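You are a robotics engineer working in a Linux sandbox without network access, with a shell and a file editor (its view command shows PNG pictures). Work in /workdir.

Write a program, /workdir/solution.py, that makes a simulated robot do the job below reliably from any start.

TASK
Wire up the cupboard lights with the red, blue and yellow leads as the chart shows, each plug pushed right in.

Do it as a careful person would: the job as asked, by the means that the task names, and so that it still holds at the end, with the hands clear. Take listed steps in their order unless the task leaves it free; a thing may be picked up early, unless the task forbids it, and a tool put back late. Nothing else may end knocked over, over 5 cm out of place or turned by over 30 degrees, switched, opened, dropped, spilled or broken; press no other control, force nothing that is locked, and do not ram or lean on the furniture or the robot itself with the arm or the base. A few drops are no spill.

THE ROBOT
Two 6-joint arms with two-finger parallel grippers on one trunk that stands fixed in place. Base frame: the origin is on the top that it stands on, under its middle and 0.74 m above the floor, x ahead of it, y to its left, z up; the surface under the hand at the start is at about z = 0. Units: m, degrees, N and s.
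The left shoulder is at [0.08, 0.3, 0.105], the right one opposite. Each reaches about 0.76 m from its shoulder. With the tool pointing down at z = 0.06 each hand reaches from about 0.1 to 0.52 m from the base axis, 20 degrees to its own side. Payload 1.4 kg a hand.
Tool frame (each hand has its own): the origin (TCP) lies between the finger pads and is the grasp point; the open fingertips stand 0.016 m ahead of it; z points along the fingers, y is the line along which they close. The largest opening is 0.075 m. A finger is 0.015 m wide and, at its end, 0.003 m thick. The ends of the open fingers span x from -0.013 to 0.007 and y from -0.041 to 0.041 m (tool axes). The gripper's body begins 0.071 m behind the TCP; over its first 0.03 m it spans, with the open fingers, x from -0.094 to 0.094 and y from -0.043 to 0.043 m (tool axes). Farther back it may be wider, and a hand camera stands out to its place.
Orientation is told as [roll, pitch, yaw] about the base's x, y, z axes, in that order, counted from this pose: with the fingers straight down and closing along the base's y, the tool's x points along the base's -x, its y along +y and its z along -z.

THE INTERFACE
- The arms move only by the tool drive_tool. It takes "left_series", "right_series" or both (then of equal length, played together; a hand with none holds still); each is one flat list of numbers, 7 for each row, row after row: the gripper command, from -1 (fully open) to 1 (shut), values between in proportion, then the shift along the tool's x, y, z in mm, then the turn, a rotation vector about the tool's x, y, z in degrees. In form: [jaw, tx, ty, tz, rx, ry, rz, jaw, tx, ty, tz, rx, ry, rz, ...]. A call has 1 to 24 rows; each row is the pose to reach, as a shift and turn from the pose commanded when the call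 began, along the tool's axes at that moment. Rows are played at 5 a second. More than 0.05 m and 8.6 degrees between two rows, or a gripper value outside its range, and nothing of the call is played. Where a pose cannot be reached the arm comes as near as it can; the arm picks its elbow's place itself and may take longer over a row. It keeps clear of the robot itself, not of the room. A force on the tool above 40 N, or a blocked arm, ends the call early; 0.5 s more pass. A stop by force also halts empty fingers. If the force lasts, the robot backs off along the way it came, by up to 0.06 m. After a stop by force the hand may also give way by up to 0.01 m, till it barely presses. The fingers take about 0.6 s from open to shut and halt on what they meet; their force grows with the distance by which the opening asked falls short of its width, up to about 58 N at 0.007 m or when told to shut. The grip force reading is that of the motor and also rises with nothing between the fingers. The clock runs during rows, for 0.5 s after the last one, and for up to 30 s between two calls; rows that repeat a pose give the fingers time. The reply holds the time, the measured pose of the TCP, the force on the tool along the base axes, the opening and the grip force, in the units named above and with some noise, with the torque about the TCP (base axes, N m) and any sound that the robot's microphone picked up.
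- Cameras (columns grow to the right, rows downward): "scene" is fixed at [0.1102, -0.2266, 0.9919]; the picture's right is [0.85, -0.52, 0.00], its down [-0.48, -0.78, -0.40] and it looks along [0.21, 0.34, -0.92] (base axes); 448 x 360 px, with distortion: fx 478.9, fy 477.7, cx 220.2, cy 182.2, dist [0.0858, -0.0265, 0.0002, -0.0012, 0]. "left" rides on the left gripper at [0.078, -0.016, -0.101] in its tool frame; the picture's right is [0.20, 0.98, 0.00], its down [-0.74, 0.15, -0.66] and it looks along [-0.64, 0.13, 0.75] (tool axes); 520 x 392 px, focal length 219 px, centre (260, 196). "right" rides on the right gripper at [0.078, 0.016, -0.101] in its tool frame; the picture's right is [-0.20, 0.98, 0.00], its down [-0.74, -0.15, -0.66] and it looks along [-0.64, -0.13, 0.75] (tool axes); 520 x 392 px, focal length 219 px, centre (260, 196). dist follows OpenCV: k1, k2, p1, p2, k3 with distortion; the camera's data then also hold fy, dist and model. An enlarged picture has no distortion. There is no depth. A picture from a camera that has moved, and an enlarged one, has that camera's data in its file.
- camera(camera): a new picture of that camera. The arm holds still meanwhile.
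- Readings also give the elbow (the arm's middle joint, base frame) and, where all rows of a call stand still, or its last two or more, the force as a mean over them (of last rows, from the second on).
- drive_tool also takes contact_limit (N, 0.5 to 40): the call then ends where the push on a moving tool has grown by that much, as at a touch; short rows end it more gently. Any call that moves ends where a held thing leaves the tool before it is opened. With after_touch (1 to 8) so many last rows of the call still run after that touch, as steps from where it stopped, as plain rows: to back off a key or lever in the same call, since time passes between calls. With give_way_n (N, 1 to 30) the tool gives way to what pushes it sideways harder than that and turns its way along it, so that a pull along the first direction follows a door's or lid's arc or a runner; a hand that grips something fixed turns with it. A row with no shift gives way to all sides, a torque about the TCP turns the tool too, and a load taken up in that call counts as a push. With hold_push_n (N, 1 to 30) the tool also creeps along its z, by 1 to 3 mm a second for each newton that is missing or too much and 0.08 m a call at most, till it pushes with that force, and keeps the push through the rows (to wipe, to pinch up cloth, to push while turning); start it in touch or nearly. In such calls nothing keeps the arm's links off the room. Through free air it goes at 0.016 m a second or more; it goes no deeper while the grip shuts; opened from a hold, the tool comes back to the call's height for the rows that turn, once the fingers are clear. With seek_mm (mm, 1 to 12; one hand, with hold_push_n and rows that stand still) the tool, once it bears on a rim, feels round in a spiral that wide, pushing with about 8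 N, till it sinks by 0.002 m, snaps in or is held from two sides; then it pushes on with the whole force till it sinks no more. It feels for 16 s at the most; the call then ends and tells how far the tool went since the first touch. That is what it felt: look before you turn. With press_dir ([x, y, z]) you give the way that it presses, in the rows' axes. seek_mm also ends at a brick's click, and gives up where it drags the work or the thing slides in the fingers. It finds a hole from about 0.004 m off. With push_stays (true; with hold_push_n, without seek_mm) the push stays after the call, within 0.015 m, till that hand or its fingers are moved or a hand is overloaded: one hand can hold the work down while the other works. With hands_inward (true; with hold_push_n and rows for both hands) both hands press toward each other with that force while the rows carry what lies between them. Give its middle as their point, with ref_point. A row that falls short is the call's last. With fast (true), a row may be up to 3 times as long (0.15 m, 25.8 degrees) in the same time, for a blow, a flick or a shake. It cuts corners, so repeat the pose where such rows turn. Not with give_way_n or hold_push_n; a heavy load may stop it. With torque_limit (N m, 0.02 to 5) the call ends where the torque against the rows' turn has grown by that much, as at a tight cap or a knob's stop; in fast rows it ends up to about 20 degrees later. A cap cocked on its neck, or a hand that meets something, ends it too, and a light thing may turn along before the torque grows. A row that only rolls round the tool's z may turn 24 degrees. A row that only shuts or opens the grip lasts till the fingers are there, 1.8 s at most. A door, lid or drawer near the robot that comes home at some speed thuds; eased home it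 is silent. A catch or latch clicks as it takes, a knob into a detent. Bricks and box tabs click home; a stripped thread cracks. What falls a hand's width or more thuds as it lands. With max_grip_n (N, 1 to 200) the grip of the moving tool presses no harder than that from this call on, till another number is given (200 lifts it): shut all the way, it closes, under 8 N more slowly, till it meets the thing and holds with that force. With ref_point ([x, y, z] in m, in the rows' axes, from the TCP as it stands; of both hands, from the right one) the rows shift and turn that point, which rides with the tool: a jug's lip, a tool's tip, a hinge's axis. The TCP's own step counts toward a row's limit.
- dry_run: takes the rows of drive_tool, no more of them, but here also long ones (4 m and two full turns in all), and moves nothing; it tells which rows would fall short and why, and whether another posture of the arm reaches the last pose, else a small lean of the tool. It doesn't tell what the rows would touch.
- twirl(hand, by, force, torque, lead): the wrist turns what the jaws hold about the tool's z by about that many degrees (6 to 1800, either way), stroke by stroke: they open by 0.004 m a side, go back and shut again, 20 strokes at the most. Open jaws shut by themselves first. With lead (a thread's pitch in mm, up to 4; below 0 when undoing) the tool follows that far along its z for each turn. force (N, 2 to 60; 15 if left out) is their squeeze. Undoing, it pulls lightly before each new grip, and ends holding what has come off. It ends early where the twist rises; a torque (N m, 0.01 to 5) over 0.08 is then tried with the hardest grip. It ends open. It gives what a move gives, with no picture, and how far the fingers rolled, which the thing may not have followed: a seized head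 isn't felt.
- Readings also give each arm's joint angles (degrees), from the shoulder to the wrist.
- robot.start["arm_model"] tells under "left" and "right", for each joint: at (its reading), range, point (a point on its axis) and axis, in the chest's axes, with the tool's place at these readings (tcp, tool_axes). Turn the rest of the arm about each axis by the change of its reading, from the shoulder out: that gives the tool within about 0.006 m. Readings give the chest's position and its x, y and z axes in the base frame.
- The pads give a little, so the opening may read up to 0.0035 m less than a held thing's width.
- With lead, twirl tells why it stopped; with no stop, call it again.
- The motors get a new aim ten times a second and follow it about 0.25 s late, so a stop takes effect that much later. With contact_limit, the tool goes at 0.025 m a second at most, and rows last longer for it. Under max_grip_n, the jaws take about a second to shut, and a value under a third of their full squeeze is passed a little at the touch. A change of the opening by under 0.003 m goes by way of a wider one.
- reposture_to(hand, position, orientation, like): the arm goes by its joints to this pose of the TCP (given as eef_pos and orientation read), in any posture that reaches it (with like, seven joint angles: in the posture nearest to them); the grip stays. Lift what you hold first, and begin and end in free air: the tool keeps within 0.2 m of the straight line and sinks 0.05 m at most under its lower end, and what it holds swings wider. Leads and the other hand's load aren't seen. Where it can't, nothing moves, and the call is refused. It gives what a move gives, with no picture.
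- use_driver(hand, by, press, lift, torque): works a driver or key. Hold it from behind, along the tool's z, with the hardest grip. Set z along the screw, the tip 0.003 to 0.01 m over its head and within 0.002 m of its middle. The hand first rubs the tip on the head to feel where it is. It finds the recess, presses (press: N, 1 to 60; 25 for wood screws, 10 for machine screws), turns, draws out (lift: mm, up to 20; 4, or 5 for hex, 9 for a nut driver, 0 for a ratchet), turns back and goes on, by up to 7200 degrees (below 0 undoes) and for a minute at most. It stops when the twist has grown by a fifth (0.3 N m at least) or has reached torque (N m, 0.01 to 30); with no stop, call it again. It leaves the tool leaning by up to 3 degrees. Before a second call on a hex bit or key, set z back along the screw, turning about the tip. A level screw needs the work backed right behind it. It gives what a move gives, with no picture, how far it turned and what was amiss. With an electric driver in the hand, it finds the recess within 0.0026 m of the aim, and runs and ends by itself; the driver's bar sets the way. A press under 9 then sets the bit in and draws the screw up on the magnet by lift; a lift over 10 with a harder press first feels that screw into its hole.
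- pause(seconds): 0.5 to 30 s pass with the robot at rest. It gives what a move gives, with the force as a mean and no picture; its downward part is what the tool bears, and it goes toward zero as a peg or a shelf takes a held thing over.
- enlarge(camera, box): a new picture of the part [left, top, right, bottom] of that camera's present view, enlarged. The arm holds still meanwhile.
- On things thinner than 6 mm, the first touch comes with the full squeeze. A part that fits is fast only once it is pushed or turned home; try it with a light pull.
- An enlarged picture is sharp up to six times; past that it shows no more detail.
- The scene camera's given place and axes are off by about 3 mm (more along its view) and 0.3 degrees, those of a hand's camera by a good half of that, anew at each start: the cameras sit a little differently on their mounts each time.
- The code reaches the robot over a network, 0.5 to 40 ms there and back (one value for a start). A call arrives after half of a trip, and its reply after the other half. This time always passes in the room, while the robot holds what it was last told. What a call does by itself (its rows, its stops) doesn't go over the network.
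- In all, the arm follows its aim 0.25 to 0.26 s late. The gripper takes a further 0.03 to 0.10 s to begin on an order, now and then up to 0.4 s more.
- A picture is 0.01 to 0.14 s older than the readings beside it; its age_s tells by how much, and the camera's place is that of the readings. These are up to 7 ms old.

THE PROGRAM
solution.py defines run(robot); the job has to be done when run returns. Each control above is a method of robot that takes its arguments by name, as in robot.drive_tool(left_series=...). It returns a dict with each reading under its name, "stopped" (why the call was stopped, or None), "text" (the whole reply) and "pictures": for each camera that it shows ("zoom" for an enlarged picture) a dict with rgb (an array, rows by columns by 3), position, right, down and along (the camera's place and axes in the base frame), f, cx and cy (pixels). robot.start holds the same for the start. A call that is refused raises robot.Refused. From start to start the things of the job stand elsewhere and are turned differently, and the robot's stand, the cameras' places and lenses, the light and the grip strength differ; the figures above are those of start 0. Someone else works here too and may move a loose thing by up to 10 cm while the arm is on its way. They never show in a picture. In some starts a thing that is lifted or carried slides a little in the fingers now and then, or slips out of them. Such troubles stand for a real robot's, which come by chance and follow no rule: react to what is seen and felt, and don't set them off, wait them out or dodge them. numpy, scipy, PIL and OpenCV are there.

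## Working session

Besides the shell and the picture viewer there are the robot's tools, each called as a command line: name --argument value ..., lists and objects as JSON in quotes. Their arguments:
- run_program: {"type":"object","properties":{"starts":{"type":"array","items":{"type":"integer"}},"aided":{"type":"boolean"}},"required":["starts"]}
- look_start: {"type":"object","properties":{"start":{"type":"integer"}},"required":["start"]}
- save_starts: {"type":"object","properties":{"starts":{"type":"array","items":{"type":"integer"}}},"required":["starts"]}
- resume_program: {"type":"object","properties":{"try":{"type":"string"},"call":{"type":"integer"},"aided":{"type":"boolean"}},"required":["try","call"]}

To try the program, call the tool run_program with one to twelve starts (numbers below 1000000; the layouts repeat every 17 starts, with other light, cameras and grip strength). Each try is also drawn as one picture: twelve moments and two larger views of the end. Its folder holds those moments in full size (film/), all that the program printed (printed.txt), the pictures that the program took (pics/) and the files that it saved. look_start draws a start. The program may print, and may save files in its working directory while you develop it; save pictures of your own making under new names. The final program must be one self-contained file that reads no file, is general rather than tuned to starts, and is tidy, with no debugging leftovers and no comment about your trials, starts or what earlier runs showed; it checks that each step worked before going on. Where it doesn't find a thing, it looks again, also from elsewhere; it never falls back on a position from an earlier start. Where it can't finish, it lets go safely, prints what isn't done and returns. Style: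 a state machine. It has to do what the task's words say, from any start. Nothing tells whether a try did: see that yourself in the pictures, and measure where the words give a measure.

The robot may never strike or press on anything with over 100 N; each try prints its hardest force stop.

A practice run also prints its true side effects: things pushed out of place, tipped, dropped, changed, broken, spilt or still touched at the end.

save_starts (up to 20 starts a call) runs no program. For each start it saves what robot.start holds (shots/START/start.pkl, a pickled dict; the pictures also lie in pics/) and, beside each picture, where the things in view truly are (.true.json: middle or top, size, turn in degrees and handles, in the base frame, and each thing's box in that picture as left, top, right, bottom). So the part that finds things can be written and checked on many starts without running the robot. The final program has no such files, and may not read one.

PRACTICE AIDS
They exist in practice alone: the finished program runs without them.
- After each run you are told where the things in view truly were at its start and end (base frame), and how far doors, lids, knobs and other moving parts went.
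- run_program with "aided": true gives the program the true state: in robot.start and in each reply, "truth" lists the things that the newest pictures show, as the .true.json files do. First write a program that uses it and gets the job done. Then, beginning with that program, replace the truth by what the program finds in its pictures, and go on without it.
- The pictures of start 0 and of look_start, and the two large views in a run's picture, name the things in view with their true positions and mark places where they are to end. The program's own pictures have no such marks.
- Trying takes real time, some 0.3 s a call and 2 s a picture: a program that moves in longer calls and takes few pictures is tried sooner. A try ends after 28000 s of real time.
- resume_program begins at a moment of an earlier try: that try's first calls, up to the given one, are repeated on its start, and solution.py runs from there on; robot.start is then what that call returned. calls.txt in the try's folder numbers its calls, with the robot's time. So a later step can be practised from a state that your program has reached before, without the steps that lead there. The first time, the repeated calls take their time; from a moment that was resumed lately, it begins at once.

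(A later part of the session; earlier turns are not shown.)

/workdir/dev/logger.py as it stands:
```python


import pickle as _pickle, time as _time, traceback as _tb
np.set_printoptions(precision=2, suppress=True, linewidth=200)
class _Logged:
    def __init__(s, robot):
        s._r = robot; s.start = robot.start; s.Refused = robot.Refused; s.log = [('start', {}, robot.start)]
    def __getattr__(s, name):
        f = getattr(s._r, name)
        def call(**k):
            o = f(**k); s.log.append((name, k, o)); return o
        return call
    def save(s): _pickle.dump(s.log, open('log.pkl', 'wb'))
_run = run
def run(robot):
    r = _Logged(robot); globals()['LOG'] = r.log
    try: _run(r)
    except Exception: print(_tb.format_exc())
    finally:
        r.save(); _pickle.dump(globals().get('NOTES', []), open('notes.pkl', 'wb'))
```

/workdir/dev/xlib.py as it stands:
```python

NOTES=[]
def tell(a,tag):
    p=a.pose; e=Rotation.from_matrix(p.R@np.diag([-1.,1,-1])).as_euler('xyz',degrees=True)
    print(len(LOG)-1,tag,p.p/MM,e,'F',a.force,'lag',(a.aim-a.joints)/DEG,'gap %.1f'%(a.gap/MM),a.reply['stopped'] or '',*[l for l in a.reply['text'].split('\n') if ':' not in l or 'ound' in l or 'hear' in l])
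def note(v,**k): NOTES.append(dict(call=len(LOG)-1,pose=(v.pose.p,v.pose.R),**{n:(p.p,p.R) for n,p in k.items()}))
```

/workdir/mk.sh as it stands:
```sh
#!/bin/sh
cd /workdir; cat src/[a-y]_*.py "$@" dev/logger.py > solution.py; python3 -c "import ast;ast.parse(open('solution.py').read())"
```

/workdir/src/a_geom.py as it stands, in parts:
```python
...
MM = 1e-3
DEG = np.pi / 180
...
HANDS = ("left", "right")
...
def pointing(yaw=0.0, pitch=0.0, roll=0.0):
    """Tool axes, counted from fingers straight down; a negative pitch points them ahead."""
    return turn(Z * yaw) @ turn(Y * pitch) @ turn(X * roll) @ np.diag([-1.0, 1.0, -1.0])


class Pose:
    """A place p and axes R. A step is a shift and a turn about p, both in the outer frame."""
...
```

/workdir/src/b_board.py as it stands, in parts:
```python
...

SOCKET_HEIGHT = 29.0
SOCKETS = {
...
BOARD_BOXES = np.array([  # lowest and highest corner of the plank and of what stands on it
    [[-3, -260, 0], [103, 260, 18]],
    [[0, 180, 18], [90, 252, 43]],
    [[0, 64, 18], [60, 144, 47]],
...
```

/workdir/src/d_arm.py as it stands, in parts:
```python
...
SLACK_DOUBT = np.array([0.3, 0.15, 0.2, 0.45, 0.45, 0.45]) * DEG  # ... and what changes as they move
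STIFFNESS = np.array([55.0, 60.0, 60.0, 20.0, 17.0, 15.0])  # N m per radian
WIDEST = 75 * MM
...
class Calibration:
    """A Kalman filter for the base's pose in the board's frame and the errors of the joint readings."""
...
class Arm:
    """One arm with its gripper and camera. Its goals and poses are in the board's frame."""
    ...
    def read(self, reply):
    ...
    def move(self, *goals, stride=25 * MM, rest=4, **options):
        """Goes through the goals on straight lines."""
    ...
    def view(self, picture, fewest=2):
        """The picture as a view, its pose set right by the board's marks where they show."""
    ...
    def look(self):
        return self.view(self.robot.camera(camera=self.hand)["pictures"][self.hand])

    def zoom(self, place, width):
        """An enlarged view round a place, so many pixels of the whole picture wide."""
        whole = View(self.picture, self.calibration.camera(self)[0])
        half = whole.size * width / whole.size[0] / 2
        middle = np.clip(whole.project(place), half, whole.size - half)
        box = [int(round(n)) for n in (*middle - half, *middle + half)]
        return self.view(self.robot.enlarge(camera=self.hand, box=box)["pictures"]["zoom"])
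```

View /workdir/v/g.png

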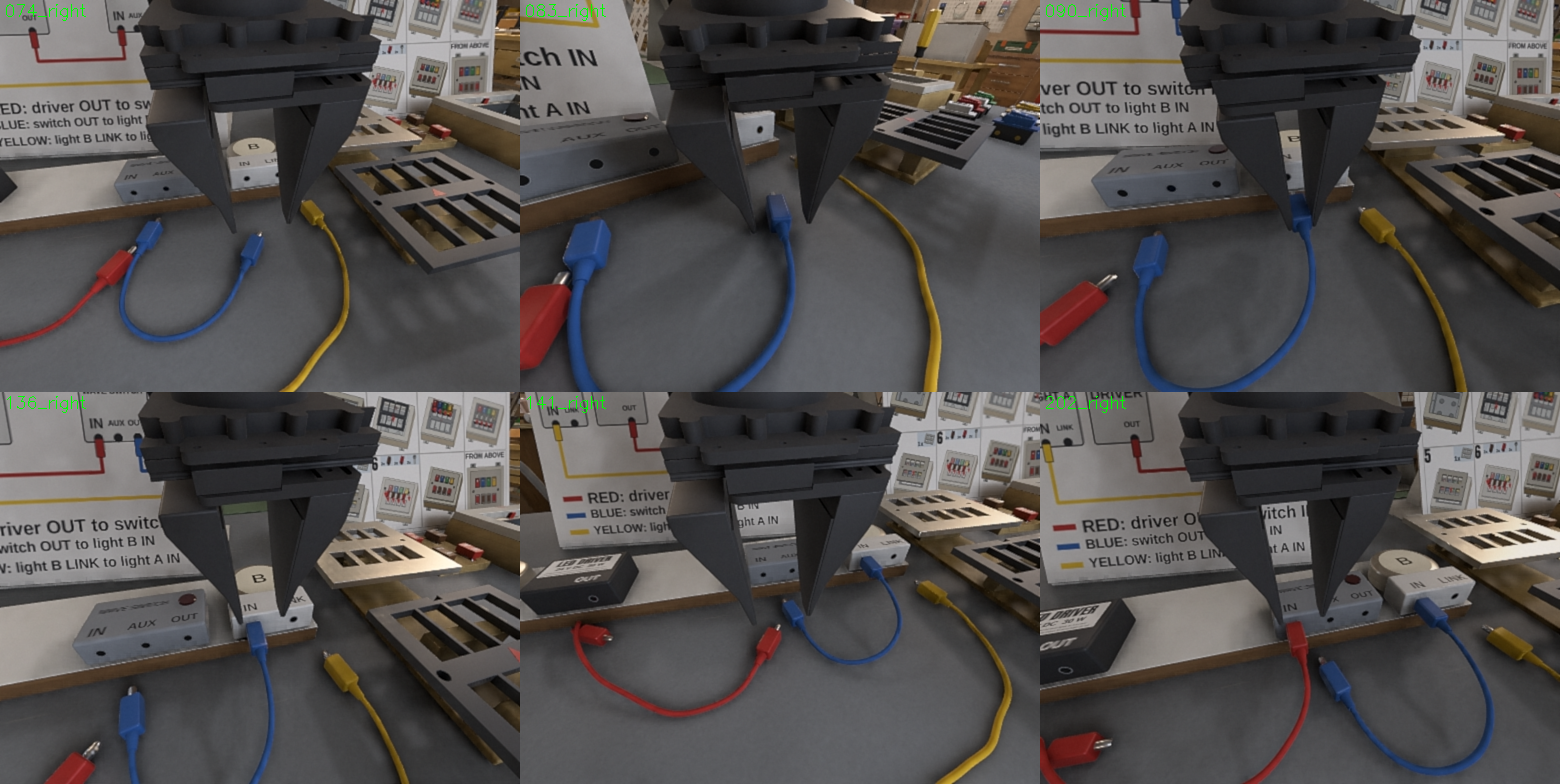

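```bash
cd /workdir && python3 - <<'E'
import json,glob,pickle,numpy as np
for s in range(17):
    d={}
    for f in glob.glob(f'shots/{s}/**/*.true.json',recursive=True):
        j=json.load(open(f))
        for t in (j if isinstance(j,list) else j['things']):
            if 'centre' in t: d[(t['name'],tuple(t['centre']))]=t
    print(s,' '.join('%s(%d,%d,%d)'%(t['name'][0],t['centre'][0]*1000,t['centre'][1]*1000,(t['yaw']+360)%360-180) for t in d.values() if t['name'].endswith('plug')), '|',' '.join('%s(%d,%d)'%(t['name'][:5],t['centre'][0]*1000,t['centre'][1]*1000) for t in d.values() if t['name'][:5] in('orang','steel','grid ')))
st=pickle.load(open('shots/0/start.pkl','rb'))
print(st['arm_model']['left']); print(st.keys())
E
python3 - <<'E'
import re
p='/workdir/src/b_board.py'; s=open(p).read()
s=s.replace('SOCKET_HEIGHT = 29.0','SOCKET_HEIGHT = 31.0').replace('42.6','44.6').replace('46.6','48.6').replace('38.9','40.9').replace('46.4','48.4')
s=s.replace('260, 18]','260, 20]').replace(', 18], [',', 20], [').replace(', 43]]',', 45]]').replace(', 47]]',', 49]]')
open(p,'w').write(s)
p='/workdir/src/d_arm.py'; s=open(p).read()
s=s.replace('[55.0, 60.0, 60.0, 20.0, 17.0, 15.0]','[80.0, 80.0, 80.0, 14.0, 10.0, 10.0]')
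open(p,'w').write(s)
E
grep -n "44.6\|48\.\|40.9\|20\], \[\|260, 20" src/b_board.py
```

```text
0 r(332,148,52) r(347,-76,-18) b(319,6,-18) b(280,-89,-130) y(249,312,43) y(333,-174,-19) | steel(472,-297) orang(341,395) grid (297,-297)
1 r(301,-87,-25) b(301,-37,7) b(308,-140,-7) y(284,274,66) y(396,-206,-37) | steel(472,-297) orang(341,395) grid (297,-297)
2 r(311,245,31) r(271,24,-47) b(282,-43,37) b(281,-145,-43) y(334,288,27) | steel(472,-297) orang(341,395) grid (297,-297)
3 r(246,142,32) r(285,-79,-33) b(313,67,50) b(335,-34,-30) y(320,318,31) y(253,-171,-43) | steel(472,-297) orang(341,395) grid (297,-297)
4 r(344,238,7) r(291,20,-40) b(331,-39,-23) b(271,-119,-92) y(436,337,32) y(347,-148,58) | steel(472,-297) orang(341,395) grid (297,-297)
5 r(281,244,29) r(238,24,-45) b(331,107,20) b(307,7,-52) y(243,319,42) y(320,-169,-19) | steel(472,-297) orang(341,395) grid (297,-297)
6 r(343,244,29) r(298,24,-45) b(300,-43,28) y(249,267,38) | steel(472,-297) orang(341,395) grid (297,-297)
7 r(236,127,11) r(309,-86,-12) b(273,-35,21) b(303,-134,-85) y(276,322,46) y(298,-171,-23) | steel(472,-297) orang(341,395) grid (297,-297)
8 r(343,255,27) r(280,40,-52) b(323,-35,35) b(318,-138,-46) y(400,394,5) y(287,-86,-16) | steel(472,-297) orang(341,395) grid (297,-297)
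9 r(233,108,138) r(350,-84,4) b(300,-24,15) b(317,-126,-87) y(348,255,51) y(413,-234,-30) | steel(472,-297) orang(341,395) grid (297,-297)
10 r(236,233,171) r(193,13,-47) b(283,36,166) b(282,-67,-115) y(274,289,171) | steel(422,-297) orang(291,395) grid (247,-297)
11 r(281,269,-118) r(289,44,164) b(306,-40,156) b(302,-143,173) y(350,288,-51) y(369,-205,146) | steel(472,-297) orang(341,395) grid (297,-297)
12 r(278,259,55) r(333,41,-19) b(257,-14,46) b(279,-115,-27) y(300,335,30) y(276,-158,-31) | steel(472,-297) orang(341,395) grid (297,-297)
13 r(264,235,17) b(323,-49,-38) y(346,341,40) y(324,-152,-41) | steel(472,-297) orang(341,395) grid (297,-297)
14 r(278,257,41) r(283,32,-33) b(335,-32,15) b(297,-127,-64) y(212,281,47) y(332,-197,-14) | steel(472,-297) orang(341,395) grid (297,-297)
15 r(338,221,15) r(243,17,-59) b(299,-44,26) b(285,-145,-46) y(263,279,40) y(328,-210,-21) | steel(472,-297) orang(341,395) grid (297,-297)
16 r(230,134,76) r(288,-82,-12) b(297,-40,-175) b(331,-137,-27) y(329,294,27) y(200,-182,-53) | steel(472,-297) orang(341,395) grid (297,-297)
{'at': [0.52, 25.14, 0.0, 76.26, 79.27, 89.29, 0.72], 'range': [[-148.0, 173.0], [-88.0, 118.0], [0.0, 0.0], [2.0, 175.0], [-88.0, 88.0], [2.0, 178.0], [-118.0, 118.0]], 'point': [[0.06, 0.3, -0.0409], [0.08, 0.2998, 0.0], [0.08, 0.2998, 0.0], [0.1922, 0.2988, 0.239], [0.4442, 0.2965, 0.2494], [0.4828, 0.2962, 0.1749], [0.4429, 0.2961, 0.1401]], 'axis': [[0.0, 0.0, -1.0], [0.009, 1.0, 0.0], [0.0, 0.0, 0.0], [0.009, 1.0, 0.0], [0.009, 1.0, 0.0], [0.9999, -0.009, -0.0117], [0.0118, 0.0123, 0.9999]], 'slides': [False, False, False, False, False, False, False], 'tcp': [0.3973, 0.2943, 0.0096], 'tool_axes': [[-0.9999, -0.0035, 0.0119], [-0.0036, 0.9999, -0.0122], [-0.0118, -0.0123, -0.9999]]}
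dict_keys(['stopped', 'text', 'clock', 'left_eef_pos', 'left_orientation', 'left_contact_force', 'left_moment', 'left_finger_gap', 'left_grasp_force', 'left_joint angles', 'left_elbow', 'right_eef_pos', 'right_orientation', 'right_contact_force', 'right_moment', 'right_finger_gap', 'right_grasp_force', 'right_joint angles', 'right_elbow', 'chest position', 'chest axes', 'pictures', 'arm_model'])
17:    [[-3, -260, 0], [103, 260, 20]],
18:    [[0, 180, 20], [90, 252, 45]],
19:    [[0, 64, 20], [60, 144, 49]],
20:    [[0, -161, 20], [48, -65, 45]],
21:    [[0, -253, 20], [90, -181, 45]],
131:    marks = [Mark((9.7, 87.2, 48.6), draw_word("OUT", 6.95)), Mark((33.65, -145.8, 44.6), -draw_disc(7.8, 10))]
132:    words = [("IN", 8.7, (9.7, -80.7, 44.6)), ("AUX", 6.85, (9.7, -112.7, 44.6)),
133:             ("OUT", 6.95, (9.7, -144.7, 44.6)), ("SWITCH", 5.4, (33.7, -114.1, 44.6))]
135:        words += [("IN", 8.7, (9.7, y + 18.3, 44.6)), ("LI", 7.95, (9.7, y - 9.45, 44.6)),
136:                  ("NK", 7.95, (9.7, y - 23.1, 44.6)), (lamp, 15.2, (56.6, y + 0.2, 40.9))]
142:    marks += [Mark((x, y, 48.4), (across * side > 0) & (up * end > 0))  # corners of the driver's label
```

```bash
cd /workdir && cat > dev/x4.py <<'E'
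def run(robot):
    cal=Calibration(Pose([-.38,-.07,0]))
    L,R=[Arm(robot,h,cal) for h in HANDS]
    for a in (L,R): print(a.hand,a.view(a.picture,5).marks,cal.base.p/MM,cal.base.heading/DEG)
    for y,yaw,z,x in ((.15,0,.17,-.13),(.21,10,.15,-.11)):
        for a,s in ((L,1),(R,-1)):
            a.move(Pose([x,s*y,z],pointing(s*yaw*DEG,-5*DEG)))
        for a,s in ((L,1),(R,-1)):
            v=a.look(); tell(a,'look %d'%v.marks); note(v)
            for yy in (.06,.27):
                v=a.zoom(np.array([-.07,s*yy,0]),260); tell(a,'zoom %d'%v.marks); note(v)
    print(cal.base.p/MM,cal.base.heading/DEG)
    NOTES.append(dict(base=(cal.base.p,cal.base.R)))
E
./mk.sh dev/xlib.py dev/x4.py
```

```text
(no output)
```

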